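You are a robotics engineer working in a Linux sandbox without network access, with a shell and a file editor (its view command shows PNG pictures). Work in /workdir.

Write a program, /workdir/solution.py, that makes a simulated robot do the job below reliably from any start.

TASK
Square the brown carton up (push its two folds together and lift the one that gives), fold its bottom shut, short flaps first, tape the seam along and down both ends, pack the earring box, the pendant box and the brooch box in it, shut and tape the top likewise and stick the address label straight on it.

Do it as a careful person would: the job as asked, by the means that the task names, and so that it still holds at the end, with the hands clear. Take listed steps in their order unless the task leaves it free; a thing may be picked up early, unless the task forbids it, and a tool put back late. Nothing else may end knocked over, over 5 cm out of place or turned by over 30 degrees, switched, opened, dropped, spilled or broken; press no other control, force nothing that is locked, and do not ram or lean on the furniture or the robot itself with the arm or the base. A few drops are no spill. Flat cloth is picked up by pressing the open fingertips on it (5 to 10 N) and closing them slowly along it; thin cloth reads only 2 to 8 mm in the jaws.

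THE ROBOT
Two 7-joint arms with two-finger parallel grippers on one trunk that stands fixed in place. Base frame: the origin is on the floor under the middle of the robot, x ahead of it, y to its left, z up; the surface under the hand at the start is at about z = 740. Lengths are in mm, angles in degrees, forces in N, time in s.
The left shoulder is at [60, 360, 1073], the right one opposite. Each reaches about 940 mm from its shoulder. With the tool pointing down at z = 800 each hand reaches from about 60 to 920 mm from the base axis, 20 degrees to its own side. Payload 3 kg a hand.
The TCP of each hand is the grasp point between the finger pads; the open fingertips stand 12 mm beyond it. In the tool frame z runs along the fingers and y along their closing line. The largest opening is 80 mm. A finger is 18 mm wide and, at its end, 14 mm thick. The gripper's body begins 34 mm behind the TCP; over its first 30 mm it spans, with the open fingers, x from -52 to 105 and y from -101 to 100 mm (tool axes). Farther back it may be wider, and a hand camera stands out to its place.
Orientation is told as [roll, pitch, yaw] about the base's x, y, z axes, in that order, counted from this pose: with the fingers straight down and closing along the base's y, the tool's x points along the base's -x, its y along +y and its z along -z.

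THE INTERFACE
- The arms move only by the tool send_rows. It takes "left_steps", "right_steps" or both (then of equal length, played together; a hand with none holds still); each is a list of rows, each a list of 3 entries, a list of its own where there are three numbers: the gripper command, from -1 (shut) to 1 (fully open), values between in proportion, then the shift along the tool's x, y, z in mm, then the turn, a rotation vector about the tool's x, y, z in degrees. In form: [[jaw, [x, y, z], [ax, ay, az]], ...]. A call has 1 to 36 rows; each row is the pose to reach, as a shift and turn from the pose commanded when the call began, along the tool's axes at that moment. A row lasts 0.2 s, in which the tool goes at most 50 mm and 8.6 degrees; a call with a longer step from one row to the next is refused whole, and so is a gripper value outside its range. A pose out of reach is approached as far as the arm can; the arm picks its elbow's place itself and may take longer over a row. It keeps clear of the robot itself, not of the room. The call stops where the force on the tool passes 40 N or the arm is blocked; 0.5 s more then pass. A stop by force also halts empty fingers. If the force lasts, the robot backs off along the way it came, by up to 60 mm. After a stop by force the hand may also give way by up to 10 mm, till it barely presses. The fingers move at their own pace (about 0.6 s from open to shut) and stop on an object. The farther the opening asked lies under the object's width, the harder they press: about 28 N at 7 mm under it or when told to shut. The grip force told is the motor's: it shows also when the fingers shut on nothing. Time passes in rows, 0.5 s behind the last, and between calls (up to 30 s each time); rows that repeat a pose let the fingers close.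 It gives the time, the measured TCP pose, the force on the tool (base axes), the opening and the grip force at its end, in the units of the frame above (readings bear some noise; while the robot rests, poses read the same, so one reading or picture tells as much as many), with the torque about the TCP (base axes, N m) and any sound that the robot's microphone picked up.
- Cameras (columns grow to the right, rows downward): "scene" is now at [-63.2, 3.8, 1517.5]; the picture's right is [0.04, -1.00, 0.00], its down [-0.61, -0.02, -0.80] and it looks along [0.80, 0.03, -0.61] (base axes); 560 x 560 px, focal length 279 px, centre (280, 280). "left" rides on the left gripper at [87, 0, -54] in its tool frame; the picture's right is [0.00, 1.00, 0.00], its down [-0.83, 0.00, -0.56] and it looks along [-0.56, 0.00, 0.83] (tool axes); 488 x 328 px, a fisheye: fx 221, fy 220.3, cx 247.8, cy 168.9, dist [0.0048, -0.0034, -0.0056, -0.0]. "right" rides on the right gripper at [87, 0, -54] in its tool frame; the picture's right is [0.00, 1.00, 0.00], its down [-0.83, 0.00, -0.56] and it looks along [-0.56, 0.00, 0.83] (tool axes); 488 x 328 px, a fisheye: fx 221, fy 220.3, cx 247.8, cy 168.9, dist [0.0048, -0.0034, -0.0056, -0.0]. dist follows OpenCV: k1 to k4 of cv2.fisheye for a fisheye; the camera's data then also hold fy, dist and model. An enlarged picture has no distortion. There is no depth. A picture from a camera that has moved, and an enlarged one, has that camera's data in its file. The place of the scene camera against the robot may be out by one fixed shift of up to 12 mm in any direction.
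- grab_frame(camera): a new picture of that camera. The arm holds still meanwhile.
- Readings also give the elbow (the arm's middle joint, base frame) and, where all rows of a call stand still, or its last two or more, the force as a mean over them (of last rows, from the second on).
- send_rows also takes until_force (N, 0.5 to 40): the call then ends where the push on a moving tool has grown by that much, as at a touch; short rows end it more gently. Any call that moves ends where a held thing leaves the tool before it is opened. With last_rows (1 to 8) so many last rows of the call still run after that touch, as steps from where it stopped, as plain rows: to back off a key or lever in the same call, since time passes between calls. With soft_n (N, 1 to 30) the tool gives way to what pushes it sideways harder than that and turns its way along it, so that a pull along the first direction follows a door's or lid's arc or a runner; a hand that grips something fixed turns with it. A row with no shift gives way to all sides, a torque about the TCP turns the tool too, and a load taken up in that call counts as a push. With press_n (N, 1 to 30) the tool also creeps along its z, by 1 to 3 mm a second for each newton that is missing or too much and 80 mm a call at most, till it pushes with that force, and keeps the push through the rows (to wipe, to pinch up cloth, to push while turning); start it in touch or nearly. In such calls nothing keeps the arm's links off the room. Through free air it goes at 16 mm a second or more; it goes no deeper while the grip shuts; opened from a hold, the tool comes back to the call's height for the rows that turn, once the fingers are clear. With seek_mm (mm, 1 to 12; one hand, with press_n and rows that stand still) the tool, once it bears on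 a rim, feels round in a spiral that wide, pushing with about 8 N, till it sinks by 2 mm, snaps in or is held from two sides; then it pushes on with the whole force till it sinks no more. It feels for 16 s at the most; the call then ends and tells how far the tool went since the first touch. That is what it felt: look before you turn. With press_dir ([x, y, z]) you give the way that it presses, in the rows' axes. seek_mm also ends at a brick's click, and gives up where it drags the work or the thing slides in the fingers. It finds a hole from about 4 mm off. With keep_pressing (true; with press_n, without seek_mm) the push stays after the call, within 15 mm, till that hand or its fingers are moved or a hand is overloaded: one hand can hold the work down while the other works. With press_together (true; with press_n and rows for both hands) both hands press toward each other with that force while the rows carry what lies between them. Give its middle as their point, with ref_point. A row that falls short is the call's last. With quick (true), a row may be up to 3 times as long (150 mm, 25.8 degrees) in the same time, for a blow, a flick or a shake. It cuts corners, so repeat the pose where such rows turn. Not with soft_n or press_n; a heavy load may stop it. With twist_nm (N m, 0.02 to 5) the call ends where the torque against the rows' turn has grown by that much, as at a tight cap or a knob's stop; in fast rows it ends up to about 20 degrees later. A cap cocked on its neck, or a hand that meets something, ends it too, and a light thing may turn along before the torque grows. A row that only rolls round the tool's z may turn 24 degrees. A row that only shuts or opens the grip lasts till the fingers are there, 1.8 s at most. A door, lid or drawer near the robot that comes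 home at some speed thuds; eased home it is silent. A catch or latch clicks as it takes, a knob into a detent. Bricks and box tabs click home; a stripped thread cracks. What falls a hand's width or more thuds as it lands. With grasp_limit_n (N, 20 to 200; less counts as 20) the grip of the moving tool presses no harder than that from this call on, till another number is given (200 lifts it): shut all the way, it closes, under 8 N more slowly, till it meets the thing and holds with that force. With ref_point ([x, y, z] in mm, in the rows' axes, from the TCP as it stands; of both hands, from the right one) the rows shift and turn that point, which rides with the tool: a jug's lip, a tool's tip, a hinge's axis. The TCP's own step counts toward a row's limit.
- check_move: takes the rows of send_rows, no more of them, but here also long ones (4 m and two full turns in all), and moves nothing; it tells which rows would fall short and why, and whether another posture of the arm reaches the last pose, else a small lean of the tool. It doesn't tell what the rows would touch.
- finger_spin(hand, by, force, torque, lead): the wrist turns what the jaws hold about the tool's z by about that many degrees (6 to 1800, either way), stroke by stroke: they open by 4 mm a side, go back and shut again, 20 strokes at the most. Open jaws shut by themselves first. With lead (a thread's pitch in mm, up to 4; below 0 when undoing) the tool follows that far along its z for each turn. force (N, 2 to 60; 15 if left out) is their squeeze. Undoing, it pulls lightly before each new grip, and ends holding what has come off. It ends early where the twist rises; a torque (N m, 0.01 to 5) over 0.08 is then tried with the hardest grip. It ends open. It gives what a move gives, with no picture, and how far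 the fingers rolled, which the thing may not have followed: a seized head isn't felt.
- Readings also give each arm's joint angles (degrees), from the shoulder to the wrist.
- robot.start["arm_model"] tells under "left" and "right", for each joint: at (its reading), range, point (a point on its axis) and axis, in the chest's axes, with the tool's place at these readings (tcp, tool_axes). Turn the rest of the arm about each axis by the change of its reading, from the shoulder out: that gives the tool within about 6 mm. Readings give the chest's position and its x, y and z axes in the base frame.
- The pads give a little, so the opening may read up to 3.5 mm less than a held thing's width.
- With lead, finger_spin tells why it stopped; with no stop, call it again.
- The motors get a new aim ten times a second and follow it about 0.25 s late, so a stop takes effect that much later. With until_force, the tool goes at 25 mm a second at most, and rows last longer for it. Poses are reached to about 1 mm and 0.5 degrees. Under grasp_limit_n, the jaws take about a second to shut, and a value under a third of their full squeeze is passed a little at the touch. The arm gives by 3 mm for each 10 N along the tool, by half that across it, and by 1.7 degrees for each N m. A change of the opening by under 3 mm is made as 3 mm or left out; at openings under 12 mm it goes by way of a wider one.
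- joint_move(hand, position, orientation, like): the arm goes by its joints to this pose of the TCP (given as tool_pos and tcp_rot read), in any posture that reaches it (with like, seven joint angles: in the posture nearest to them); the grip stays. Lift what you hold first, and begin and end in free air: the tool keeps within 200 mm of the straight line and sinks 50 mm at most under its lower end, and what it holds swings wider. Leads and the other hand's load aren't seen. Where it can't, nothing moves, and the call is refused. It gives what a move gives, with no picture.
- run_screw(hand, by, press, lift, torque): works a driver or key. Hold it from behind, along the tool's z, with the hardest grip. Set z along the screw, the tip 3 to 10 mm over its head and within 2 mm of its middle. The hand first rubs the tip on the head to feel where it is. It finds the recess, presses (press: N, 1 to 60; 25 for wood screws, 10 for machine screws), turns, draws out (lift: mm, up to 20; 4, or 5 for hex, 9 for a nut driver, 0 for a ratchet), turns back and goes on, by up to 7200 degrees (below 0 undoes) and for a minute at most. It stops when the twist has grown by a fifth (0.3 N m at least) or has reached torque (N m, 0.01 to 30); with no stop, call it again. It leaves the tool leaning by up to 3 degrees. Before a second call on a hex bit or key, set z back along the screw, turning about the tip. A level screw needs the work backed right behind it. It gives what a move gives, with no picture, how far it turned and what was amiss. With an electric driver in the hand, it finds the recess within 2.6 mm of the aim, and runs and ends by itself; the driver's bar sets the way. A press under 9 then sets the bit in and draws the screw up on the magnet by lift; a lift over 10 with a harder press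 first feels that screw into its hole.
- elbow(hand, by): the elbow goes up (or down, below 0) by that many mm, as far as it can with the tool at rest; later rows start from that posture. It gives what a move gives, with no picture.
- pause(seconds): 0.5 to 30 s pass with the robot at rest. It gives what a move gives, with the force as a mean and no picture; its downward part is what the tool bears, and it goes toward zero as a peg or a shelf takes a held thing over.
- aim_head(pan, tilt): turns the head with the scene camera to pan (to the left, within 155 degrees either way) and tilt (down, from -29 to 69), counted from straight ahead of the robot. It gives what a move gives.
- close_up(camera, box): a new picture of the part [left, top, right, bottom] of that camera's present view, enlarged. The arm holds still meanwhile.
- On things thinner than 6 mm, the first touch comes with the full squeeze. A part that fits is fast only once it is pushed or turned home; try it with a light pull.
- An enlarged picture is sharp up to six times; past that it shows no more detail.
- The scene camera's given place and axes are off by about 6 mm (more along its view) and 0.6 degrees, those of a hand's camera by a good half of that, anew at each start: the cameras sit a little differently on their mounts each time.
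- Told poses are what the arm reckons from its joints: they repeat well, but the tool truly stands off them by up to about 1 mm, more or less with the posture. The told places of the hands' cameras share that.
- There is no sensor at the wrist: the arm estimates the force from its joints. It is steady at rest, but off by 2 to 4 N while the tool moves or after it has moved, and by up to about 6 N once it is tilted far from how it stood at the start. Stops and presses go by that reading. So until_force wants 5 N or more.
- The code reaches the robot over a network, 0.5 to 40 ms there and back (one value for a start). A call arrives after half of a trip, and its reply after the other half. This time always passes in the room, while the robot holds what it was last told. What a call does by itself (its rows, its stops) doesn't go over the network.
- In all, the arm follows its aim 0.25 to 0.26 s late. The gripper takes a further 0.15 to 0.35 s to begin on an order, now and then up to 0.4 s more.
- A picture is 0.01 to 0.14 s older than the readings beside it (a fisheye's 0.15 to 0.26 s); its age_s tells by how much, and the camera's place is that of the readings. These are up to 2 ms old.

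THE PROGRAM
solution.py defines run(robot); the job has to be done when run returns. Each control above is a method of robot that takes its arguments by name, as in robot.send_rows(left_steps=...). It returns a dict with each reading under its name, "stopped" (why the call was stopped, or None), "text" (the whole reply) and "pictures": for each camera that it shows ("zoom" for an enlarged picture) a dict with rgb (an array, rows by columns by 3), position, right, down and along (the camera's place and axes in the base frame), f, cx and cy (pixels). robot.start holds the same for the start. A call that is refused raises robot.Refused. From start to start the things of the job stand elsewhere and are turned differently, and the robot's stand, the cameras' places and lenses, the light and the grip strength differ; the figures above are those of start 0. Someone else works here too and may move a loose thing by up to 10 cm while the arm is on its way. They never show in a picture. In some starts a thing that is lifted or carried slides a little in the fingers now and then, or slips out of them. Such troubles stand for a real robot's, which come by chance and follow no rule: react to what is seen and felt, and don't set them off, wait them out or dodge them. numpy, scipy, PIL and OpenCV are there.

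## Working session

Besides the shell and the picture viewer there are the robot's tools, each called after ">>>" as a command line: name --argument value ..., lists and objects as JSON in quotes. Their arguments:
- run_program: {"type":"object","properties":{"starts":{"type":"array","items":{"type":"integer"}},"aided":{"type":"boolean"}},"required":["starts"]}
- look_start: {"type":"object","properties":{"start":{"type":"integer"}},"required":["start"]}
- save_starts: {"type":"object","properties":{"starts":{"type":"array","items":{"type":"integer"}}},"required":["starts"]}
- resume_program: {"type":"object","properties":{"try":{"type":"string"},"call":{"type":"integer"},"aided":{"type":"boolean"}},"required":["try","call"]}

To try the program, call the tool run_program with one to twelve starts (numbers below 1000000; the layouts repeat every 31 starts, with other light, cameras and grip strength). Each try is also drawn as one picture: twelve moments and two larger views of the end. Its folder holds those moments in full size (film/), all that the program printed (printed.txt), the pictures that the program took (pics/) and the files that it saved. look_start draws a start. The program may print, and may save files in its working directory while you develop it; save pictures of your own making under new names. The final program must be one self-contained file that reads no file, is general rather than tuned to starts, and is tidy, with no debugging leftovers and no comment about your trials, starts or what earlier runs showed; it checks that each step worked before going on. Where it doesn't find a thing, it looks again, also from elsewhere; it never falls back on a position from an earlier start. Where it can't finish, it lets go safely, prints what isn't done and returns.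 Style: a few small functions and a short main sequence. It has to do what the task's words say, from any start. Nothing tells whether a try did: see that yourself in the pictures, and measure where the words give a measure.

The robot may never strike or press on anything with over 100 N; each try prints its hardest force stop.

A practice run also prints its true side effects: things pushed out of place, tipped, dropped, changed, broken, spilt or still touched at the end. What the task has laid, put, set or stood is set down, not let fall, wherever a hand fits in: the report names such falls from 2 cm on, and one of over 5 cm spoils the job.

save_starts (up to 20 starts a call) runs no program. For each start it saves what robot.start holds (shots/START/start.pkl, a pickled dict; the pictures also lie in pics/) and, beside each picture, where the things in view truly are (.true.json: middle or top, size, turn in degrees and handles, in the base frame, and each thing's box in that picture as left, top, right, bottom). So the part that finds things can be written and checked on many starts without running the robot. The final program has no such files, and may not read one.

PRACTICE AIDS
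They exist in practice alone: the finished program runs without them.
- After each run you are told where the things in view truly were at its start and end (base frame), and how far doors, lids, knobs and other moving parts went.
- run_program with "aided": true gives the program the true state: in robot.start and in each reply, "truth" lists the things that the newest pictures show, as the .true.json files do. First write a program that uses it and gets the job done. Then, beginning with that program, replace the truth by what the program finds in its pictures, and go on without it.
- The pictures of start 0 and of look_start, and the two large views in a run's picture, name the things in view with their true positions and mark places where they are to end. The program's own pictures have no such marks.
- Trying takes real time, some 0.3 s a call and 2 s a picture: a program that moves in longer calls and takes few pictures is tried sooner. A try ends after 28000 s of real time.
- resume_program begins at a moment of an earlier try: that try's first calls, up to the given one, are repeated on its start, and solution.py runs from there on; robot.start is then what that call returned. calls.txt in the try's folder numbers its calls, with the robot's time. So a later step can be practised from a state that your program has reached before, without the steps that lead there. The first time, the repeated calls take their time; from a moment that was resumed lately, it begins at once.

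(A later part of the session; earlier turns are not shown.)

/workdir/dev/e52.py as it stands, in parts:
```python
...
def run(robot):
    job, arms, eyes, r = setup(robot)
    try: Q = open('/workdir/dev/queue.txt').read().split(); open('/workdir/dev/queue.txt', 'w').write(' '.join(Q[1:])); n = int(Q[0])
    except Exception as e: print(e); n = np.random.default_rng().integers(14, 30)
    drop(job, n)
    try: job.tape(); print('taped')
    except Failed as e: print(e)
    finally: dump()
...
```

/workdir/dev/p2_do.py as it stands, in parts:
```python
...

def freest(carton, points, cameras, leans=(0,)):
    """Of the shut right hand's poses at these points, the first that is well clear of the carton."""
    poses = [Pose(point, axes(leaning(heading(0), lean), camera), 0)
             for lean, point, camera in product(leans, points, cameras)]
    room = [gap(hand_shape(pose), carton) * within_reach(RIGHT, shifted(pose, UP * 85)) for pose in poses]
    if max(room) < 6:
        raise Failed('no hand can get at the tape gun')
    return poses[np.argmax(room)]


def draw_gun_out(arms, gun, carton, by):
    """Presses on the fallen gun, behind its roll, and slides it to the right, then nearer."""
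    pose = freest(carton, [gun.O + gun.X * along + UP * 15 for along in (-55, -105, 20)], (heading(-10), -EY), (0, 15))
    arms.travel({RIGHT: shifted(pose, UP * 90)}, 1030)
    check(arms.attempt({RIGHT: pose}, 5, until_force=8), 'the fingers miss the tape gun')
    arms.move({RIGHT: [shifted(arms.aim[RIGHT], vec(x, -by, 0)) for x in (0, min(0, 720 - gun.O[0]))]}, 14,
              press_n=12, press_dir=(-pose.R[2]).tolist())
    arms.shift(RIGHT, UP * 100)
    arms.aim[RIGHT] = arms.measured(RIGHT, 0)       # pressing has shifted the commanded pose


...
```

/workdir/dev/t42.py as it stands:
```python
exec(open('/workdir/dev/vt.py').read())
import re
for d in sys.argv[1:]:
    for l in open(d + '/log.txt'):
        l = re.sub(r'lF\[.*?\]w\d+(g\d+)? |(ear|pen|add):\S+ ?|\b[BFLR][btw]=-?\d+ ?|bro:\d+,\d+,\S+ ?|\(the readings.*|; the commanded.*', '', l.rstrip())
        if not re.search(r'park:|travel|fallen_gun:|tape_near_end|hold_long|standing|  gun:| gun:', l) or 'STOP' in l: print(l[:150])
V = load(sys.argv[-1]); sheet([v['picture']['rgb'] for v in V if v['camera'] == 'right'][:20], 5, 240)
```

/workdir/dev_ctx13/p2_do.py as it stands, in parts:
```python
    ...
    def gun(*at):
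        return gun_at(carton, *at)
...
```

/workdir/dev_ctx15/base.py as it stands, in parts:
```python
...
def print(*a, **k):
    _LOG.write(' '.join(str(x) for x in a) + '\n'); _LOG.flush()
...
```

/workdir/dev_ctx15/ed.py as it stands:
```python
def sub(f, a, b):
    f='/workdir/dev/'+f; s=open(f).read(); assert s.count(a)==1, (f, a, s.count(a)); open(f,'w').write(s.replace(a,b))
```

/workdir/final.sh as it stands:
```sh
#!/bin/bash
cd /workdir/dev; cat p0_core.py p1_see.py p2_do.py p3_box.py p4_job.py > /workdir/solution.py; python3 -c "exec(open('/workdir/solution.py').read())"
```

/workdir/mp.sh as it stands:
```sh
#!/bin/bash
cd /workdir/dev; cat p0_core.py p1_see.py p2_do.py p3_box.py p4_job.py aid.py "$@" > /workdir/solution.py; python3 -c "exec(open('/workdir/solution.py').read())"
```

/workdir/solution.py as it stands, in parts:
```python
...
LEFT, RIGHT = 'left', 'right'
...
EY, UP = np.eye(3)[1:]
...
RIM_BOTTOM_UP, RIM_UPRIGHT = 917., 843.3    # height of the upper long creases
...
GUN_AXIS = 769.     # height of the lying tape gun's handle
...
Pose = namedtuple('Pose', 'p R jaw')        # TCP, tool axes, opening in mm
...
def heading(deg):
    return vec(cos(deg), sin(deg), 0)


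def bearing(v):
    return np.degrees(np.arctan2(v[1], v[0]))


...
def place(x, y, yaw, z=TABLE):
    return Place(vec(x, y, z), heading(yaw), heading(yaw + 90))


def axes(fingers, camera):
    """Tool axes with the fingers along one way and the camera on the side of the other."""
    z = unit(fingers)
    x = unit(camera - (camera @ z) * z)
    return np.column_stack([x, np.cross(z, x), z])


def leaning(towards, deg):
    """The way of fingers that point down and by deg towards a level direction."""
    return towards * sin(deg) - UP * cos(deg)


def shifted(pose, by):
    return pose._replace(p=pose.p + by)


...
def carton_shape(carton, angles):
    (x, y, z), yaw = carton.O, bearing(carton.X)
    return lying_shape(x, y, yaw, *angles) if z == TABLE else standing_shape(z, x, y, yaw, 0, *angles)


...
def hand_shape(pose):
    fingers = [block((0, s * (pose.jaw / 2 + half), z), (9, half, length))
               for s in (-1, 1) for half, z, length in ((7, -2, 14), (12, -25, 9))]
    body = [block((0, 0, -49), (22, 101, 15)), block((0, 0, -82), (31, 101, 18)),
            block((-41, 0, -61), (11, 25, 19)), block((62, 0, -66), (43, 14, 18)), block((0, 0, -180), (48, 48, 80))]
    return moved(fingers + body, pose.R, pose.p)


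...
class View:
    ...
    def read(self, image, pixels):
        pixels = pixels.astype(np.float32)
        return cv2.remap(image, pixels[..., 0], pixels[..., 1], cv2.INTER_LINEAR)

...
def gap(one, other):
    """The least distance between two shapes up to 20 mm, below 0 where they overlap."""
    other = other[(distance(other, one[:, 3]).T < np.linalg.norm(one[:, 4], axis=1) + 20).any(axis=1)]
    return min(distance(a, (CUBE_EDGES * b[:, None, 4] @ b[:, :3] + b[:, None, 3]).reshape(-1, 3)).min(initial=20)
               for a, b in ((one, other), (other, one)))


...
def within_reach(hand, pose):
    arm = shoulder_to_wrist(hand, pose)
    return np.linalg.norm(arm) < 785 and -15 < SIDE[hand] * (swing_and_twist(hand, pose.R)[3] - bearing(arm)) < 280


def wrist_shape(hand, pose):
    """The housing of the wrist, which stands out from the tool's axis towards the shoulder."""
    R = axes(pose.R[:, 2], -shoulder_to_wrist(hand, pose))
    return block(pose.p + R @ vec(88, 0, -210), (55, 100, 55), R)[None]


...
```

```bash
cd /workdir/dev && python3 - <<'E'
exec(open('ed.py').read())
sub('p2_do.py','''def freest(carton, points, cameras, leans=(0,)):
    """Of the shut right hand's poses at these points, the first that is well clear of the carton."""
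    poses = [Pose(point, axes(leaning(heading(0), lean), camera), 0)
             for lean, point, camera in product(leans, points, cameras)]
''','''def freest(carton, points, cameras, leans=(0,)):
    """Of the shut right hand's poses at these points, the first that is well clear of the carton."""
    poses = [Pose(point, axes(leaning(heading(way), lean), camera), 0)
             for lean, way, point, camera in product(leans, (0, 90), points, cameras)]
''')
sub('p2_do.py','(heading(-10), -EY), (0, 15))','(heading(-10), -EY), (0, 20))')
E
cd /workdir; ./final.sh; python3 - <<'E'
exec(open('/workdir/solution.py').read())
c=place(631,-171,-6,RIM_BOTTOM_UP); shape=carton_shape(c,[53,88,53,88])
for x,y,yaw in [(768,-259,-95),(770,-238,-97),(762,-272,-128),(790,-220,-90),(800,-250,-110),(780,-300,-60),(790,-260,-75),(800,-300,100),(820,-300,60),(700,-320,20),(700,-320,180),(820,-200,-90)]:
    g=place(x,y,yaw,GUN_AXIS)
    try:
        p=freest(shape,[g.O + g.X * along + UP * 15 for along in (-55, -105, 20)], (heading(-10), -EY), (0, 20))
        print(x,y,yaw,round((p.p-g.O)@g.X),p.R[:,2].round(2),round(bearing(p.R[:,0])),round(gap(hand_shape(p),shape)))
    except Failed as e: print(x,y,yaw,e)
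E
echo 20 17 24 > dev/queue.txt; ./mp.sh e52.py
```

```text
768 -259 -95 no hand can get at the tape gun
770 -238 -97 no hand can get at the tape gun
762 -272 -128 -105 [ 0.    0.34 -0.94] -9 20
790 -220 -90 no hand can get at the tape gun
800 -250 -110 -55 [ 0.  0. -1.] -10 20
780 -300 -60 20 [ 0.    0.34 -0.94] -9 20
790 -260 -75 20 [ 0.    0.34 -0.94] -9 13
800 -300 100 -55 [ 0.  0. -1.] -10 20
820 -300 60 -55 [ 0.  0. -1.] -10 20
700 -320 20 -55 [ 0.  0. -1.] -90 20
700 -320 180 -105 [ 0.  0. -1.] -10 20
820 -200 -90 20 [ 0.  0. -1.] -10 20
```

>>> resume_program --try "094_start233" --call 340 --aided true

```text
start 233: the program ran to its end; ended at 584 s after 21 calls; force stops 0; side effects: carton back bottom is still touched; carton front bottom is still touched; picture: runs/114_start233/film.png
truly, at the start (base frame, mm): earring box middle [702.0, 27.0, 755.0], turned -179.0 degrees; brown carton inside top [628.0, -308.0, 818.0], turned -87.0 degrees; pendant box middle [624.0, -46.0, 754.0], turned 7.0 degrees; brooch box middle [757.0, -133.0, 756.0], turned -164.0 degrees; address label middle [858.0, -4.0, 815.0], turned -89.0 degrees; brown carton front bottom flap middle [583.0, -311.0, 742.0], turned to 0.0 degrees (shut 90.0, open 0.0); brown carton left bottom flap middle [585.0, -276.0, 748.0], turned to 0.0 degrees (shut 90.0, open 0.0); brown carton back bottom flap middle [592.0, -461.0, 751.0], turned to 0.0 degrees (shut 90.0, open 0.0); brown carton left wall middle [670.0, -271.0, 748.0], turned to 2.0 degrees (shut 90.0, open 0.0); brown carton back wall middle [681.0, -455.0, 751.0], turned to 178.0 degrees (shut 90.0, open 0.0); brown carton left top flap middle [755.0, -266.0, 748.0], turned to 0.0 degrees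 (shut 90.0, open 0.0); brown carton front top flap middle [761.0, -301.0, 742.0], turned to 0.0 degrees (shut 90.0, open 0.0); brown carton back top flap middle [770.0, -450.0, 751.0], turned to 0.0 degrees (shut 90.0, open 0.0)
truly, at the end (base frame, mm): brown carton middle [650.0, -147.0, 865.0], turned 171.0 degrees; earring box middle [586.0, 161.0, 755.0], turned -180.0 degrees; brown carton inside top [638.0, -223.0, 909.0], turned 171.0 degrees; pendant box middle [667.0, 160.0, 754.0], turned -90.0 degrees; brooch box middle [756.0, 161.0, 756.0], turned 180.0 degrees; address label middle [858.0, -4.0, 815.0], turned -89.0 degrees; red tape gun middle [868.0, -283.0, 767.0], turned -98.0 degrees; carton leaflet middle [1008.0, -361.0, 873.0], turned -91.0 degrees; brown carton left top flap middle [745.0, -240.0, 779.0], turned to 1.2 degrees (shut 90.0, open 0.0); brown carton left wall middle [746.0, -240.0, 864.0], turned to 87.7 degrees (shut 90.0, open 0.0); brown carton left bottom flap middle [708.0, -233.0, 911.0], turned to 90.0 degrees (shut 90.0, open 0.0); label feeder middle [884.0, -4.0, 777.0], turned -89.0 degrees; brown carton back top flap middle [622.0, -288.0, 777.0], turned to 15.2 degrees (shut 90.0, open 0.0); brown carton front top flap middle [652.0, -138.0, 777.0], turned to -13.5 degrees (shut 90.0, open 0.0); brown carton back wall middle [621.0, -298.0, 864.0], turned to 92.3 degrees (shut 90.0, open 0.0); brown carton front bottom flap middle [644.0, -185.0, 915.0], turned to 90.3 degrees (shut 90.0, open 0.0)
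truly, parts that move: brown carton front bottom flap turns from 90 (shut) to 0 (open) degrees: 0 at the start, 0 to 90.3 on the way, 90.3 at the end; brown carton left bottom flap turns from 90 (shut) to 0 (open) degrees: 0 at the start, 0 to 90.1 on the way, 90 at the end; brown carton back bottom flap turns from 90 (shut) to 0 (open) degrees: 0 at the start, 0 to 90.3 on the way, 53.2 at the end; brown carton left wall turns from 90 (shut) to 0 (open) degrees: 2 at the start, 2 to 88.6 on the way, 87.7 at the end; brown carton back wall turns from 90 (shut) to 0 (open) degrees: 178 at the start, 91.4 to 178 on the way, 92.3 at the end; brown carton left top flap turns from 90 (shut) to 0 (open) degrees: 0 at the start, 0 to 1.2 on the way, 1.2 at the end; brown carton front top flap turns from 90 (shut) to 0 (open) degrees: 0 at the start, -13.5 to 2.1 on the way, -13.5 at the end; brown carton back top flap turns from 90 (shut) to 0 (open) degrees: 0 at the start, 0 to 15.2 on the way, 15.2 at the end
DROP 20 [ 784.5 -702.1  768.5] None
a move was stopped: stopped in row 7 (right hand): the arm was blocked (forearm on something outside); the commanded pose is now the measured one
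```

```bash
cd /workdir && python3 dev/t42.py runs/114_* | tail -n +6 | cut -c1-120
```

```text
#6 let_go:6 rF[1 6 4]w42 bro:639,-95,866/175/90 
   taped False
   see #17 r red tape gun [ 881 -263  -98]  err [11.  12.8 -1.2]
#18 draw_gun_out:3 rF[2 1 1]w0 bro:639,-94,866/174/90 red:870,-276,767/-97/176
#19 draw_gun_out:4 rF[0 2 2]w0 bro:640,-97,868/174/90 red:870,-276,767/-97/176   STOP stopped in row 17 (right hand): th
#20 draw_gun_out:5 rF[2 4 0]w0 bro:650,-147,865/171/90 red:868,-283,767/-98/176   STOP stopped in row 7 (right hand): th
```

```bash
cd /workdir; ./final.sh; python3 - <<'E'
exec(open('/workdir/solution.py').read())
c=place(631,-171,-6,RIM_BOTTOM_UP); shape=carton_shape(c,[53,88,53,88])
for x,y,yaw in [(768,-259,-95),(770,-238,-97),(790,-220,-90),(881,-263,-98)]:
    g=place(x,y,yaw,GUN_AXIS); out=[]
    for lean,way,al,cam in product((0,20,35),(0,90,135,180),(-55,-105,25),(-10,-90,180)):
        if lean==0 and way: continue
        p=Pose(g.O+g.X*al+UP*15, axes(leaning(heading(way), lean), heading(cam)), 0)
        out.append((round(gap(hand_shape(p),shape)),round(gap(wrist_shape(RIGHT,p),shape)),within_reach(RIGHT, shifted(p, UP * 85)),lean,way,al,cam))
    print(x,y,yaw); print([o for o in sorted(out,key=lambda o:-min(o[:2])) if o[2]][:7])
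E
```

```text
768 -259 -95
[(10, 20, np.True_, 35, 90, 25, -10), (9, 20, np.True_, 20, 135, 25, -90), (9, 20, np.True_, 20, 135, 25, 180), (9, 20, np.True_, 35, 90, 25, -90), (6, 20, np.True_, 20, 90, 25, -10), (4, 20, np.True_, 20, 90, 25, -90), (4, 20, np.True_, 20, 135, 25, -10)]
770 -238 -97
[(4, 20, np.True_, 35, 90, 25, -90), (3, 12, np.True_, 20, 135, 25, 180), (1, 20, np.True_, 35, 90, 25, -10), (-2, 20, np.True_, 35, 90, 25, 180), (-4, 12, np.True_, 20, 135, 25, -10), (-1, -4, np.True_, 20, 180, 25, -10), (-6, 13, np.True_, 20, 90, 25, -90)]
790 -220 -90
[(13, 10, np.True_, 20, 135, 25, -10), (4, 20, np.True_, 35, 90, 25, -10), (2, 3, np.True_, 20, 90, 25, -10), (1, 20, np.True_, 35, 90, 25, 180), (-6, 3, np.True_, 20, 90, 25, 180), (-7, 20, np.True_, 35, 90, 25, -90), (-9, 10, np.True_, 20, 135, 25, 180)]
881 -263 -98
[(20, -36, np.True_, 20, 0, 25, -10), (12, -36, np.True_, 20, 0, 25, -90), (20, -36, np.True_, 20, 0, 25, 180), (-24, -43, np.True_, 35, 0, -105, -10), (-23, -43, np.True_, 35, 0, -105, -90), (-23, -43, np.True_, 35, 0, -105, 180), (-5, -45, np.True_, 35, 0, 25, -10)]
```

```bash
cd /workdir/dev && python3 - <<'E'
exec(open('ed.py').read())
sub('p2_do.py','product(leans, (0, 90), points, cameras)','product(leans, (0, 90, 135), points, cameras)')
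sub('p2_do.py','''    pose = freest(carton, [gun.O + gun.X * along + UP * 15 for along in (-55, -105, 20)], (heading(-10), -EY), (0, 20))
''','''    spots = [gun.O + gun.X * along + UP * 15 for along in (25, -55, -105)]
    pose = freest(carton, spots, (heading(-10), -EY), (0, 20, 35))
''')
sub('p2_do.py','max(room) < 6','max(room) < 3')
E
cd /workdir; echo 20 17 24 > dev/queue.txt; ./mp.sh e52.py
```

```text
(no output)
```

>>> resume_program --try "094_start233" --call 340 --aided true

```text
start 233: the program ran to its end; ended at 604 s after 37 calls; force stops 0; side effects: none; picture: runs/115_start233/film.png
truly, at the start (base frame, mm): earring box middle [702.0, 27.0, 755.0], turned -179.0 degrees; brown carton inside top [628.0, -308.0, 818.0], turned -87.0 degrees; pendant box middle [624.0, -46.0, 754.0], turned 7.0 degrees; brooch box middle [757.0, -133.0, 756.0], turned -164.0 degrees; address label middle [858.0, -4.0, 815.0], turned -89.0 degrees; brown carton front bottom flap middle [583.0, -311.0, 742.0], turned to 0.0 degrees (shut 90.0, open 0.0); brown carton left bottom flap middle [585.0, -276.0, 748.0], turned to 0.0 degrees (shut 90.0, open 0.0); brown carton back bottom flap middle [592.0, -461.0, 751.0], turned to 0.0 degrees (shut 90.0, open 0.0); brown carton left wall middle [670.0, -271.0, 748.0], turned to 2.0 degrees (shut 90.0, open 0.0); brown carton back wall middle [681.0, -455.0, 751.0], turned to 178.0 degrees (shut 90.0, open 0.0); brown carton left top flap middle [755.0, -266.0, 748.0], turned to 0.0 degrees (shut 90.0, open 0.0); brown carton front top flap middle [761.0, -301.0, 742.0], turned to 0.0 degrees (shut 90.0, open 0.0); brown carton back top flap middle [770.0, -450.0, 751.0], turned to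 0.0 degrees (shut 90.0, open 0.0)
truly, at the end (base frame, mm): brown carton middle [639.0, -94.0, 866.0], turned 174.0 degrees; earring box middle [586.0, 161.0, 755.0], turned -180.0 degrees; brown carton inside top [631.0, -171.0, 911.0], turned 174.0 degrees; pendant box middle [667.0, 160.0, 754.0], turned -90.0 degrees; brooch box middle [756.0, 161.0, 756.0], turned 180.0 degrees; address label middle [858.0, -4.0, 815.0], turned -89.0 degrees; brown carton left bottom flap middle [703.0, -177.0, 914.0], turned to 88.4 degrees (shut 90.0, open 0.0); brown carton back bottom flap middle [622.0, -217.0, 940.0], turned to 53.2 degrees (shut 90.0, open 0.0); brown carton left wall middle [740.0, -182.0, 866.0], turned to 88.2 degrees (shut 90.0, open 0.0); brown carton front bottom flap middle [636.0, -125.0, 940.0], turned to 53.3 degrees (shut 90.0, open 0.0); brown carton back wall middle [620.0, -247.0, 866.0], turned to 91.8 degrees (shut 90.0, open 0.0); brown carton right bottom flap middle [556.0, -165.0, 914.0], turned to 88.4 degrees (shut 90.0, open 0.0); red tape gun middle [759.0, -309.0, 817.0], turned -93.0 degrees; brown carton left top flap middle [740.0, -182.0, 782.0], turned to 0.0 degrees (shut 90.0, open 0.0); brown carton back top flap middle [620.0, -247.0, 778.0], turned to 0.4 degrees (shut 90.0, open 0.0); brown carton right wall middle [518.0, -160.0, 866.0], turned to 88.2 degrees (shut 90.0, open 0.0)
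truly, parts that move: brown carton front bottom flap turns from 90 (shut) to 0 (open) degrees: 0 at the start, 0 to 90.3 on the way, 53.3 at the end; brown carton left bottom flap turns from 90 (shut) to 0 (open) degrees: 0 at the start, 0 to 90.1 on the way, 88.4 at the end; brown carton back bottom flap turns from 90 (shut) to 0 (open) degrees: 0 at the start, 0 to 90.3 on the way, 53.2 at the end; brown carton left wall turns from 90 (shut) to 0 (open) degrees: 2 at the start, 2 to 88.6 on the way, 88.2 at the end; brown carton back wall turns from 90 (shut) to 0 (open) degrees: 178 at the start, 91.4 to 178 on the way, 91.8 at the end; brown carton left top flap turns from 90 (shut) to 0 (open) degrees: 0 at the start, 0 to 0 on the way, 0 at the end; brown carton front top flap turns from 90 (shut) to 0 (open) degrees: 0 at the start, 0 to 1.5 on the way, 1.5 at the end; brown carton back top flap turns from 90 (shut) to 0 (open) degrees: 0 at the start, 0 to 1.3 on the way, 0.4 at the end
DROP 20 [ 784.5 -702.1  768.5] ([768.0, -259.0, 789.0], -95.0, 90, [676.0, 903.0])
no hand can get at the tape gun
```

```bash
cd /workdir && python3 dev/t42.py runs/115_* | tail -n +6 | cut -c1-120
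```

```text
#6 let_go:6 rF[1 6 4]w41 bro:639,-94,866/174/90 red:768,-259,789/-95/90
   taped False
   see #26 r red tape gun [ 767 -257  -96]  err [-1.2  2.1 -1.1]
#27 draw_gun_out:4 rF[-1 1 1]w0 bro:639,-94,866/174/90 red:768,-259,789/-95/90
#28 draw_gun_out:5 rF[-1 1 2]w0 bro:639,-94,866/174/90 red:768,-255,789/-96/90   STOP stopped in row 5 (right hand): the
#29 draw_gun_out:6 rF[0 0 2]w0 bro:639,-94,866/174/90 red:759,-309,817/-93/90
#30 draw_gun_out:8 rF[-1 2 1]w0 bro:639,-94,866/174/90 red:759,-309,817/-93/90
   see #36 r red tape gun [ 770 -167   84]  err [ 11.5 142.3  -2.7]
```

```bash
cd /workdir/dev && python3 - <<'E'
exec(open('ed.py').read())
sub('p2_do.py','(25, -55, -105)','(-55, -105, 25)')
E
cd /workdir; echo 17 24 > dev/queue.txt; ./mp.sh e52.py
```

```text
(no output)
```

>>> resume_program --try "094_start233" --call 340 --aided true

```text
start 233: the program ran to its end; ended at 583 s after 21 calls; force stops 1, the hardest at 40 N; side effects: tape gun is still touched; picture: runs/116_start233/film.png
truly, at the start (base frame, mm): earring box middle [702.0, 27.0, 755.0], turned -179.0 degrees; brown carton inside top [628.0, -308.0, 818.0], turned -87.0 degrees; pendant box middle [624.0, -46.0, 754.0], turned 7.0 degrees; brooch box middle [757.0, -133.0, 756.0], turned -164.0 degrees; address label middle [858.0, -4.0, 815.0], turned -89.0 degrees; brown carton front bottom flap middle [583.0, -311.0, 742.0], turned to 0.0 degrees (shut 90.0, open 0.0); brown carton left bottom flap middle [585.0, -276.0, 748.0], turned to 0.0 degrees (shut 90.0, open 0.0); brown carton back bottom flap middle [592.0, -461.0, 751.0], turned to 0.0 degrees (shut 90.0, open 0.0); brown carton left wall middle [670.0, -271.0, 748.0], turned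 to 2.0 degrees (shut 90.0, open 0.0); brown carton back wall middle [681.0, -455.0, 751.0], turned to 178.0 degrees (shut 90.0, open 0.0); brown carton left top flap middle [755.0, -266.0, 748.0], turned to 0.0 degrees (shut 90.0, open 0.0); brown carton front top flap middle [761.0, -301.0, 742.0], turned to 0.0 degrees (shut 90.0, open 0.0); brown carton back top flap middle [770.0, -450.0, 751.0], turned to 0.0 degrees (shut 90.0, open 0.0)
truly, at the end (base frame, mm): brown carton middle [639.0, -95.0, 866.0], turned 174.0 degrees; earring box middle [586.0, 161.0, 755.0], turned -180.0 degrees; brown carton inside top [631.0, -171.0, 911.0], turned 174.0 degrees; pendant box middle [667.0, 160.0, 754.0], turned -90.0 degrees; brooch box middle [756.0, 161.0, 756.0], turned 180.0 degrees; address label middle [858.0, -4.0, 815.0], turned -89.0 degrees; red tape gun middle [825.0, -352.0, 768.0], turned -86.0 degrees; carton leaflet middle [1006.0, -361.0, 873.0], turned -91.0 degrees; brown carton left top flap middle [740.0, -182.0, 782.0], turned to 0.0 degrees (shut 90.0, open 0.0); brown carton left wall middle [740.0, -182.0, 866.0], turned to 88.3 degrees (shut 90.0, open 0.0); brown carton back top flap middle [619.0, -247.0, 778.0], turned to 0.5 degrees (shut 90.0, open 0.0); brown carton left bottom flap middle [702.0, -177.0, 914.0], turned to 88.4 degrees (shut 90.0, open 0.0); brown carton back wall middle [619.0, -247.0, 866.0], turned to 91.7 degrees (shut 90.0, open 0.0); brown carton back bottom flap middle [622.0, -217.0, 940.0], turned to 53.2 degrees (shut 90.0, open 0.0); brown carton front top flap middle [639.0, -96.0, 778.0], turned to 1.4 degrees (shut 90.0, open 0.0); brown carton front bottom flap middle [636.0, -125.0, 940.0], turned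 to 53.3 degrees (shut 90.0, open 0.0)
truly, parts that move: brown carton front bottom flap turns from 90 (shut) to 0 (open) degrees: 0 at the start, 0 to 90.3 on the way, 53.3 at the end; brown carton left bottom flap turns from 90 (shut) to 0 (open) degrees: 0 at the start, 0 to 90.1 on the way, 88.4 at the end; brown carton back bottom flap turns from 90 (shut) to 0 (open) degrees: 0 at the start, 0 to 90.3 on the way, 53.2 at the end; brown carton left wall turns from 90 (shut) to 0 (open) degrees: 2 at the start, 2 to 88.6 on the way, 88.3 at the end; brown carton back wall turns from 90 (shut) to 0 (open) degrees: 178 at the start, 91.4 to 178 on the way, 91.7 at the end; brown carton left top flap turns from 90 (shut) to 0 (open) degrees: 0 at the start, 0 to 0 on the way, 0 at the end; brown carton front top flap turns from 90 (shut) to 0 (open) degrees: 0 at the start, 0 to 1.4 on the way, 1.4 at the end; brown carton back top flap turns from 90 (shut) to 0 (open) degrees: 0 at the start, 0 to 1.4 on the way, 0.5 at the end
DROP 17 [ 784.5 -702.1  768.5] None
a move was stopped: stopped in row 8 (right hand): the force on the tool passed its limit at 40 N (the readings are from after the stop); the commanded pose is now the measured one
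```

```bash
cd /workdir && python3 dev/t42.py runs/116_* | tail -n +6 | cut -c1-120
```

```text
#6 let_go:6 rF[0 6 4]w42 bro:639,-95,866/174/90 
   taped False
   see #17 r red tape gun [ 835 -253  -85]  err [12.2 14.8 -0.3]
#18 draw_gun_out:4 rF[-1 1 1]w0 bro:639,-95,866/174/90 red:823,-268,767/-85/176
#19 draw_gun_out:5 rF[0 1 2]w0 bro:639,-95,866/174/90 red:823,-268,767/-85/176   STOP stopped in row 16 (right hand): th
#20 draw_gun_out:6 rF[-2 1 2]w10 bro:639,-95,866/174/90 red:825,-352,768/-86/179   STOP stopped in row 8 (right hand): t
```

```bash
cd /workdir; sed -i 's/try: job.tape(); print/try: job.places = Places(eyes.table, place(784, -702, 0, GUN_AXIS)); job.do(job.tape); print/' dev/e52.py; echo 17 24 > dev/queue.txt; ./mp.sh e52.py
```

```text
(no output)
```

>>> resume_program --try "094_start233" --call 340 --aided true

```text
start 233: the program ran to its end; ended at 944 s after 219 calls; force stops 2, the hardest at 40 N; side effects: tape gun is still touched; picture: runs/117_start233/film.png
truly, at the start (base frame, mm): earring box middle [702.0, 27.0, 755.0], turned -179.0 degrees; brown carton inside top [628.0, -308.0, 818.0], turned -87.0 degrees; pendant box middle [624.0, -46.0, 754.0], turned 7.0 degrees; brooch box middle [757.0, -133.0, 756.0], turned -164.0 degrees; address label middle [858.0, -4.0, 815.0], turned -89.0 degrees; brown carton front bottom flap middle [583.0, -311.0, 742.0], turned to 0.0 degrees (shut 90.0, open 0.0); brown carton left bottom flap middle [585.0, -276.0, 748.0], turned to 0.0 degrees (shut 90.0, open 0.0); brown carton back bottom flap middle [592.0, -461.0, 751.0], turned to 0.0 degrees (shut 90.0, open 0.0); brown carton left wall middle [670.0, -271.0, 748.0], turned to 2.0 degrees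 (shut 90.0, open 0.0); brown carton back wall middle [681.0, -455.0, 751.0], turned to 178.0 degrees (shut 90.0, open 0.0); brown carton left top flap middle [755.0, -266.0, 748.0], turned to 0.0 degrees (shut 90.0, open 0.0); brown carton front top flap middle [761.0, -301.0, 742.0], turned to 0.0 degrees (shut 90.0, open 0.0); brown carton back top flap middle [770.0, -450.0, 751.0], turned to 0.0 degrees (shut 90.0, open 0.0)
truly, at the end (base frame, mm): brown carton middle [638.0, -94.0, 866.0], turned 174.0 degrees; earring box middle [586.0, 161.0, 755.0], turned -180.0 degrees; brown carton inside top [631.0, -171.0, 911.0], turned 174.0 degrees; pendant box middle [667.0, 160.0, 754.0], turned -90.0 degrees; brooch box middle [756.0, 161.0, 756.0], turned 180.0 degrees; address label middle [858.0, -4.0, 815.0], turned -89.0 degrees; red tape gun middle [730.0, -526.0, 769.0], turned -69.0 degrees; parcel tape roll middle [805.0, -875.0, 764.0], turned 0.0 degrees; brown carton back top flap middle [619.0, -247.0, 778.0], turned to 0.5 degrees (shut 90.0, open 0.0); brown carton back wall middle [619.0, -247.0, 866.0], turned to 91.7 degrees (shut 90.0, open 0.0); carton leaflet middle [1006.0, -361.0, 873.0], turned -91.0 degrees; brown carton back bottom flap middle [622.0, -216.0, 940.0], turned to 53.2 degrees (shut 90.0, open 0.0); brown carton left top flap middle [740.0, -182.0, 782.0], turned to 0.0 degrees (shut 90.0, open 0.0); brown carton left wall middle [740.0, -182.0, 866.0], turned to 88.3 degrees (shut 90.0, open 0.0); brown carton left bottom flap middle [702.0, -177.0, 914.0], turned to 88.4 degrees (shut 90.0, open 0.0)
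truly, parts that move: brown carton front bottom flap turns from 90 (shut) to 0 (open) degrees: 0 at the start, 0 to 90.3 on the way, 53 at the end; brown carton left bottom flap turns from 90 (shut) to 0 (open) degrees: 0 at the start, 0 to 90.1 on the way, 88.4 at the end; brown carton back bottom flap turns from 90 (shut) to 0 (open) degrees: 0 at the start, 0 to 90.3 on the way, 53.2 at the end; brown carton left wall turns from 90 (shut) to 0 (open) degrees: 2 at the start, 2 to 88.6 on the way, 88.3 at the end; brown carton back wall turns from 90 (shut) to 0 (open) degrees: 178 at the start, 91.4 to 178 on the way, 91.7 at the end; brown carton left top flap turns from 90 (shut) to 0 (open) degrees: 0 at the start, 0 to 0 on the way, 0 at the end; brown carton front top flap turns from 90 (shut) to 0 (open) degrees: 0 at the start, 0 to 1.4 on the way, 1.4 at the end; brown carton back top flap turns from 90 (shut) to 0 (open) degrees: 0 at the start, 0 to 1.4 on the way, 0.5 at the end
DROP 17 [ 784.5 -702.1  768.5] None
a move was stopped: stopped in row 1 (right hand): the force on the tool changed by as much as was asked; the commanded pose now lies on the row's line, as far along as the tool got
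```

```bash
cd /workdir && python3 dev/t42.py runs/117_* | tail -n +6 | grep -v -E "take:|put_down|grip:5|let_go" | cut -c1-120
```

```text
== #10 tape t=563 07:15:39
   taped False
   see #17 r red tape gun [ 835 -253  -85]  err [12.  14.8 -0.4]
#18 draw_gun_out:4 rF[0 2 0]w0 bro:639,-95,866/174/90 red:823,-268,767/-85/176
#19 draw_gun_out:5 rF[0 1 1]w0 bro:639,-95,866/174/90 red:823,-268,767/-85/176   STOP stopped in row 16 (right hand): th
#20 draw_gun_out:6 rF[0 1 1]w10 bro:639,-95,866/174/90 red:823,-292,769/-86/180   STOP stopped in row 4 (right hand): th
TROUBLE a move was stopped: stopped in row 4 (right hand): the force on the tool passed its limit at 40 N 
   taped False
   see #35 r red tape gun [ 837 -275  -86]  err [12.8 13.7 -0. ]
#36 draw_gun_out:4 rF[1 1 2]w0 bro:639,-95,866/174/90 red:824,-289,767/-86/176
#37 draw_gun_out:5 rF[-1 1 2]w0 bro:639,-95,866/174/90 red:824,-289,767/-86/176   STOP stopped in row 16 (right hand): t
#38 draw_gun_out:6 rF[0 2 2]w10 bro:639,-95,866/174/90 red:826,-371,769/-87/180   STOP stopped in row 8 (right hand): th
TROUBLE a move was stopped: stopped in row 8 (right hand): the force on the tool passed its limit at 40 N 
   taped False
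   see #53 r red tape gun [ 840 -355  -87]  err [13.  13.8 -0.3]
#54 draw_gun_out:4 rF[-1 0 2]w0 bro:639,-95,866/174/90 red:827,-369,767/-87/176
#55 draw_gun_out:5 rF[0 1 1]w0 bro:638,-94,866/174/90 red:827,-369,767/-87/176   STOP stopped in row 18 (right hand): th
#56 draw_gun_out:6 rF[4 4 10]w0 bro:638,-94,866/174/90 red:720,-515,767/-77/176
#57 draw_gun_out:8 rF[1 0 2]w0 bro:638,-94,866/174/90 red:720,-515,767/-75/176
   see #69 r red tape gun [ 654 -468  114]  err [-65.9  47.4   8.7]
   see #71 red tape gun NONE  None
#72 topple_gun:3 rF[0 1 2]w0 bro:638,-94,866/174/90 red:720,-515,767/-75/176
#73 topple_gun:4 rF[1 2 2]w0 bro:638,-94,866/174/90 red:720,-515,767/-75/176
   see #85 r red tape gun [ 654 -468  114]  err [-65.8  47.    9. ]
   see #87 red tape gun NONE  None
#88 turn_gun_over:8 rF[1 2 2]w51 bro:638,-94,866/174/90 red:720,-515,767/-75/176
TROUBLE a move was stopped: stopped in row 3 (right hand): the force on the tool changed by as much as was asked
   taped False
   see #111 r red tape gun [ 660 -464  112]  err [-63.4  48.2   6.5]
#112 draw_gun_out:4 rF[1 2 2]w0 bro:638,-94,866/174/90 red:723,-512,767/-74/176
#113 draw_gun_out:5 rF[1 0 3]w0 bro:638,-94,866/174/90 red:725,-512,768/-74/175   STOP stopped in row 17 (right hand): t
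#114 draw_gun_out:6 rF[1 2 11]w0 bro:638,-94,866/174/90 red:726,-535,769/-70/174
#115 draw_gun_out:8 rF[0 1 0]w0 bro:638,-94,866/174/90 red:728,-534,767/-70/176
   see #121 r red tape gun [ 653 -494  121]  err [-74.7  39.8  11.2]
   see #123 red tape gun NONE  None
#124 topple_gun:3 rF[0 1 1]w0 bro:638,-94,866/174/90 red:728,-534,767/-70/176
#125 topple_gun:4 rF[0 1 1]w0 bro:638,-94,866/174/90 red:728,-534,767/-70/176
   see #131 r red tape gun [ 653 -495  122]  err [-75.5  39.3  11.6]
   see #133 red tape gun NONE  None
#134 turn_gun_over:8 rF[0 1 1]w50 bro:638,-94,866/174/90 red:728,-534,767/-70/176
TROUBLE a move was stopped: stopped in row 2 (right hand): the force on the tool changed by as much as was asked
   taped False
   see #152 r red tape gun [ 652 -493  123]  err [-77.5  37.9  13.2]
   see #154 red tape gun NONE  None
#155 topple_gun:3 rF[1 0 1]w0 bro:638,-94,866/174/90 red:729,-531,767/-70/176
#156 topple_gun:4 rF[-1 2 0]w0 bro:638,-94,866/174/90 red:729,-531,767/-70/176
   see #168 r red tape gun [ 665 -486  115]  err [-63.7  44.8   5.1]
   see #170 red tape gun NONE  None
#172 turn_gun_over:8 rF[-1 1 0]w50 bro:638,-94,866/174/90 red:729,-531,767/-70/176
TROUBLE a move was stopped: stopped in row 3 (right hand): the force on the tool changed by as much as was asked
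   taped False
   see #196 r red tape gun [ 666 -483  116]  err [-63.4  43.9   4.8]
   see #198 red tape gun NONE  None
#199 topple_gun:3 rF[1 1 1]w0 bro:638,-94,866/174/90 red:729,-527,767/-69/176
#200 topple_gun:4 rF[1 3 0]w0 bro:638,-94,866/174/90 red:729,-527,767/-69/176
   see #212 r red tape gun [ 666 -483  116]  err [-63.4  44.4   4.5]
   see #214 red tape gun NONE  None
#216 turn_gun_over:8 rF[0 2 -1]w50 bro:638,-94,866/174/90 red:729,-527,767/-69/176
```

```bash
cd /workdir; mkdir -p dev_rec; cp dev/p[0-4]_*.py dev_rec/; cp dev_ctx16/p[0-4]_*.py dev/; ./final.sh; cmp solution.py sol_v3.py && echo same; awk 'length>120' solution.py | wc -l
```

```text
same
0
```

>>> run_program --starts '[238,239,241,243,244,248,249,250,251,252,253,254]'

```text
start 238: the program ran to its end; ended at 1075 s after 441 calls; force stops 0; side effects: none; picture: runs/118_start238/film.png
truly, at the start (base frame, mm): brown carton middle [643.0, -160.0, 742.0], turned -92.0 degrees; earring box middle [590.0, 136.0, 755.0], turned 4.0 degrees; brown carton inside top [598.0, -158.0, 818.0], turned -92.0 degrees; pendant box middle [768.0, 72.0, 754.0], turned -57.0 degrees; brooch box middle [768.0, 191.0, 756.0], turned -169.0 degrees; address label middle [873.0, 54.0, 815.0], turned -94.0 degrees; brown carton back bottom flap middle [548.0, -306.0, 751.0], turned to 0.0 degrees (shut 90.0, open 0.0); brown carton front bottom flap middle [554.0, -156.0, 742.0], turned to 0.0 degrees (shut 90.0, open 0.0); brown carton left bottom flap middle [559.0, -121.0, 748.0], turned to 0.0 degrees (shut 90.0, open 0.0); brown carton back wall middle [637.0, -310.0, 751.0], turned to 178.0 degrees (shut 90.0, open 0.0); brown carton left wall middle [644.0, -125.0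, 748.0], turned to 2.0 degrees (shut 90.0, open 0.0); brown carton back top flap middle [725.0, -313.0, 751.0], turned to 0.0 degrees (shut 90.0, open 0.0); brown carton front top flap middle [731.0, -164.0, 742.0], turned to 0.0 degrees (shut 90.0, open 0.0); brown carton left top flap middle [729.0, -128.0, 748.0], turned to 0.0 degrees (shut 90.0, open 0.0)
truly, at the end (base frame, mm): brown carton middle [633.0, -261.0, 792.0], turned 177.0 degrees; brooch box middle [635.0, -177.0, 817.0], turned 86.0 degrees; address label middle [642.0, -153.0, 845.0], turned -94.0 degrees; brown carton front top flap middle [635.0, -223.0, 843.0], turned to 90.2 degrees (shut 90.0, open 0.0); brown carton right top flap middle [562.0, -179.0, 839.0], turned to 90.0 degrees (shut 90.0, open 0.0); brown carton right wall middle [524.0, -178.0, 792.0], turned to 88.4 degrees (shut 90.0, open 0.0); brown carton back top flap middle [636.0, -146.0, 843.0], turned to 90.3 degrees (shut 90.0, open 0.0); brown carton left top flap middle [709.0, -190.0, 839.0], turned to 90.0 degrees (shut 90.0, open 0.0); brown carton front bottom flap middle [635.0, -223.0, 742.0], turned to 90.0 degrees (shut 90.0, open 0.0)
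truly, parts that move: brown carton back bottom flap turns from 90 (shut) to 0 (open) degrees: 0 at the start, 0 to 90.3 on the way, 90 at the end; brown carton front bottom flap turns from 90 (shut) to 0 (open) degrees: 0 at the start, 0 to 90.3 on the way, 90 at the end; brown carton left bottom flap turns from 90 (shut) to 0 (open) degrees: 0 at the start, 0 to 168.1 on the way, 89.7 at the end; brown carton back wall turns from 90 (shut) to 0 (open) degrees: 178 at the start, 45 to 178 on the way, 91.6 at the end; brown carton left wall turns from 90 (shut) to 0 (open) degrees: 2 at the start, 2 to 135 on the way, 88.4 at the end; brown carton back top flap turns from 90 (shut) to 0 (open) degrees: 0 at the start, -96.1 to 90.3 on the way, 90.3 at the end; brown carton front top flap turns from 90 (shut) to 0 (open) degrees: 0 at the start, -96 to 90.3 on the way, 90.2 at the end; brown carton left top flap turns from 90 (shut) to 0 (open) degrees: 0 at the start, 0 to 167.4 on the way, 90 at the end
The carton is packed, taped and labelled.

start 239: the program ran to its end; ended at 1050 s after 448 calls; force stops 0; side effects: none; picture: runs/118_start239/film.png
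truly, at the start (base frame, mm): brown carton middle [715.0, -270.0, 742.0], turned -90.0 degrees; earring box middle [738.0, 62.0, 755.0], turned -22.0 degrees; brown carton inside top [670.0, -270.0, 818.0], turned -90.0 degrees; pendant box middle [629.0, -19.0, 754.0], turned -85.0 degrees; brooch box middle [609.0, -111.0, 756.0], turned -82.0 degrees; address label middle [840.0, -15.0, 815.0], turned -90.0 degrees; brown carton back bottom flap middle [626.0, -420.0, 751.0], turned to 0.0 degrees (shut 90.0, open 0.0); brown carton front bottom flap middle [626.0, -270.0, 742.0], turned to 0.0 degrees (shut 90.0, open 0.0); brown carton back wall middle [715.0, -420.0, 751.0], turned to 178.0 degrees (shut 90.0, open 0.0); label feeder middle [866.0, -15.0, 777.0], turned -90.0 degrees; brown carton left bottom flap middle [630.0, -235.0, 748.0], turned to 0.0 degrees (shut 90.0, open 0.0); brown carton left wall middle [715.0, -235.0, 748.0], turned to 2.0 degrees (shut 90.0, open 0.0); brown carton back top flap middle [804.0, -420.0, 751.0], turned to 0.0 degrees (shut 90.0, open 0.0); brown carton front top flap middle [804.0, -270.0, 742.0], turned to 0.0 degrees (shut 90.0, open 0.0); brown carton left top flap middle [800.0, -235.0, 748.0], turned to 0.0 degrees (shut 90.0, open 0.0); red tape gun middle [749.0, -671.0, 769.0], turned 10.0 degrees
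truly, at the end (base frame, mm): brown carton middle [630.0, -258.0, 792.0], turned 176.0 degrees; brown carton inside top [636.0, -181.0, 748.0], turned 176.0 degrees; brooch box middle [635.0, -175.0, 817.0], turned -95.0 degrees; address label middle [629.0, -147.0, 845.0], turned -94.0 degrees; brown carton front top flap middle [633.0, -220.0, 843.0], turned to 90.2 degrees (shut 90.0, open 0.0); brown carton right top flap middle [561.0, -174.0, 839.0], turned to 90.0 degrees (shut 90.0, open 0.0); brown carton right wall middle [523.0, -172.0, 792.0], turned to 88.4 degrees (shut 90.0, open 0.0); brown carton left top flap middle [708.0, -188.0, 839.0], turned to 90.0 degrees (shut 90.0, open 0.0); brown carton back top flap middle [635.0, -142.0, 843.0], turned to 90.3 degrees (shut 90.0, open 0.0); brown carton front bottom flap middle [633.0, -220.0, 742.0], turned to 90.0 degrees (shut 90.0, open 0.0); red tape gun middle [758.0, -670.0, 769.0], turned 9.0 degrees; brown carton right bottom flap middle [561.0, -174.0, 745.0], turned to 89.7 degrees (shut 90.0, open 0.0)
truly, parts that move: brown carton back bottom flap turns from 90 (shut) to 0 (open) degrees: 0 at the start, 0 to 90.3 on the way, 90 at the end; brown carton front bottom flap turns from 90 (shut) to 0 (open) degrees: 0 at the start, 0 to 90.3 on the way, 90 at the end; brown carton back wall turns from 90 (shut) to 0 (open) degrees: 178 at the start, 45 to 178 on the way, 91.6 at the end; brown carton left bottom flap turns from 90 (shut) to 0 (open) degrees: 0 at the start, 0 to 164.3 on the way, 89.7 at the end; brown carton left wall turns from 90 (shut) to 0 (open) degrees: 2 at the start, 2 to 135 on the way, 88.4 at the end; brown carton back top flap turns from 90 (shut) to 0 (open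) degrees: 0 at the start, -96.9 to 90.3 on the way, 90.3 at the end; brown carton front top flap turns from 90 (shut) to 0 (open) degrees: 0 at the start, -95.4 to 90.4 on the way, 90.2 at the end; brown carton left top flap turns from 90 (shut) to 0 (open) degrees: 0 at the start, 0 to 166 on the way, 90 at the end
The carton is packed, taped and labelled.

start 241: the program ran to its end; ended at 956 s after 396 calls; force stops 0; side effects: none; picture: runs/118_start241/film.png
truly, at the start (base frame, mm): brown carton middle [705.0, -98.0, 742.0], turned -88.0 degrees; earring box middle [574.0, 87.0, 755.0], turned -161.0 degrees; brown carton inside top [661.0, -99.0, 818.0], turned -88.0 degrees; pendant box middle [704.0, 83.0, 754.0], turned 175.0 degrees; brooch box middle [719.0, 265.0, 756.0], turned 83.0 degrees; address label middle [840.0, 135.0, 815.0], turned -90.0 degrees; brown carton back bottom flap middle [621.0, -250.0, 751.0], turned to 0.0 degrees (shut 90.0, open 0.0); brown carton back wall middle [710.0, -247.0, 751.0], turned to 178.0 degrees (shut 90.0, open 0.0); brown carton front bottom flap middle [616.0, -100.0, 742.0], turned to 0.0 degrees (shut 90.0, open 0.0); brown carton left bottom flap middle [619.0, -65.0, 748.0], turned to 0.0 degrees (shut 90.0, open 0.0); brown carton back top flap middle [798.0, -245.0, 751.0], turned to 0.0 degrees (shut 90.0, open 0.0); brown carton left wall middle [704.0, -63.0, 748.0], turned to 2.0 degrees (shut 90.0, open 0.0); label feeder middle [866.0, 135.0, 777.0], turned -90.0 degrees; brown carton front top flap middle [794.0, -95.0, 742.0], turned to 0.0 degrees (shut 90.0, open 0.0); brown carton left top flap middle [789.0, -60.0, 748.0], turned to 0.0 degrees (shut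 90.0, open 0.0); red tape gun middle [749.0, -521.0, 769.0], turned 10.0 degrees
truly, at the end (base frame, mm): brown carton middle [632.0, -229.0, 792.0], turned 176.0 degrees; brooch box middle [636.0, -146.0, 817.0], turned -94.0 degrees; address label middle [637.0, -118.0, 845.0], turned -95.0 degrees; brown carton front top flap middle [635.0, -190.0, 843.0], turned to 90.2 degrees (shut 90.0, open 0.0); red tape gun middle [761.0, -521.0, 769.0], turned 9.0 degrees; brown carton right top flap middle [562.0, -145.0, 839.0], turned to 90.0 degrees (shut 90.0, open 0.0); brown carton right wall middle [524.0, -143.0, 792.0], turned to 87.8 degrees (shut 90.0, open 0.0)
truly, parts that move: brown carton back bottom flap turns from 90 (shut) to 0 (open) degrees: 0 at the start, 0 to 90.4 on the way, 90 at the end; brown carton back wall turns from 90 (shut) to 0 (open) degrees: 178 at the start, 45 to 178 on the way, 92.2 at the end; brown carton front bottom flap turns from 90 (shut) to 0 (open) degrees: 0 at the start, 0 to 90.3 on the way, 90 at the end; brown carton left bottom flap turns from 90 (shut) to 0 (open) degrees: 0 at the start, 0 to 165.9 on the way, 89.7 at the end; brown carton back top flap turns from 90 (shut) to 0 (open) degrees: 0 at the start, -96.2 to 90.3 on the way, 90.3 at the end; brown carton left wall turns from 90 (shut) to 0 (open) degrees: 2 at the start, 2 to 135 on the way, 87.8 at the end; brown carton front top flap turns from 90 (shut) to 0 (open) degrees: 0 at the start, -95.2 to 90.3 on the way, 90.2 at the end; brown carton left top flap turns from 90 (shut) to 0 (open) degrees: 0 at the start, 0 to 166.3 on the way, 90 at the end
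The carton is packed, taped and labelled.

start 243: the program ran to its end; ended at 1061 s after 468 calls; force stops 1, the hardest at 40 N; side effects: none; picture: runs/118_start243/film.png
truly, at the start (base frame, mm): brown carton middle [715.0, -172.0, 742.0], turned -94.0 degrees; earring box middle [612.0, 18.0, 755.0], turned 151.0 degrees; brown carton inside top [670.0, -169.0, 818.0], turned -94.0 degrees; pendant box middle [660.0, 134.0, 754.0], turned -44.0 degrees; brooch box middle [713.0, 36.0, 756.0], turned -88.0 degrees; address label middle [828.0, 80.0, 815.0], turned -65.0 degrees; brown carton back bottom flap middle [617.0, -316.0, 751.0], turned to 0.0 degrees (shut 90.0, open 0.0); brown carton back wall middle [705.0, -321.0, 751.0], turned to 178.0 degrees (shut 90.0, open 0.0); label feeder middle [852.0, 91.0, 777.0], turned -65.0 degrees; brown carton front bottom flap middle [626.0, -166.0, 742.0], turned to 0.0 degrees (shut 90.0, open 0.0); brown carton back top flap middle [794.0, -327.0, 751.0], turned to 0.0 degrees (shut 90.0, open 0.0); brown carton left bottom flap middle [632.0, -131.0, 748.0], turned to 0.0 degrees (shut 90.0, open 0.0); red tape gun middle [744.0, -554.0, 769.0], turned -1.0 degrees; brown carton left wall middle [717.0, -137.0, 748.0], turned to 2.0 degrees (shut 90.0, open 0.0); brown carton front top flap middle [804.0, -178.0, 742.0], turned to 0.0 degrees (shut 90.0, open 0.0)
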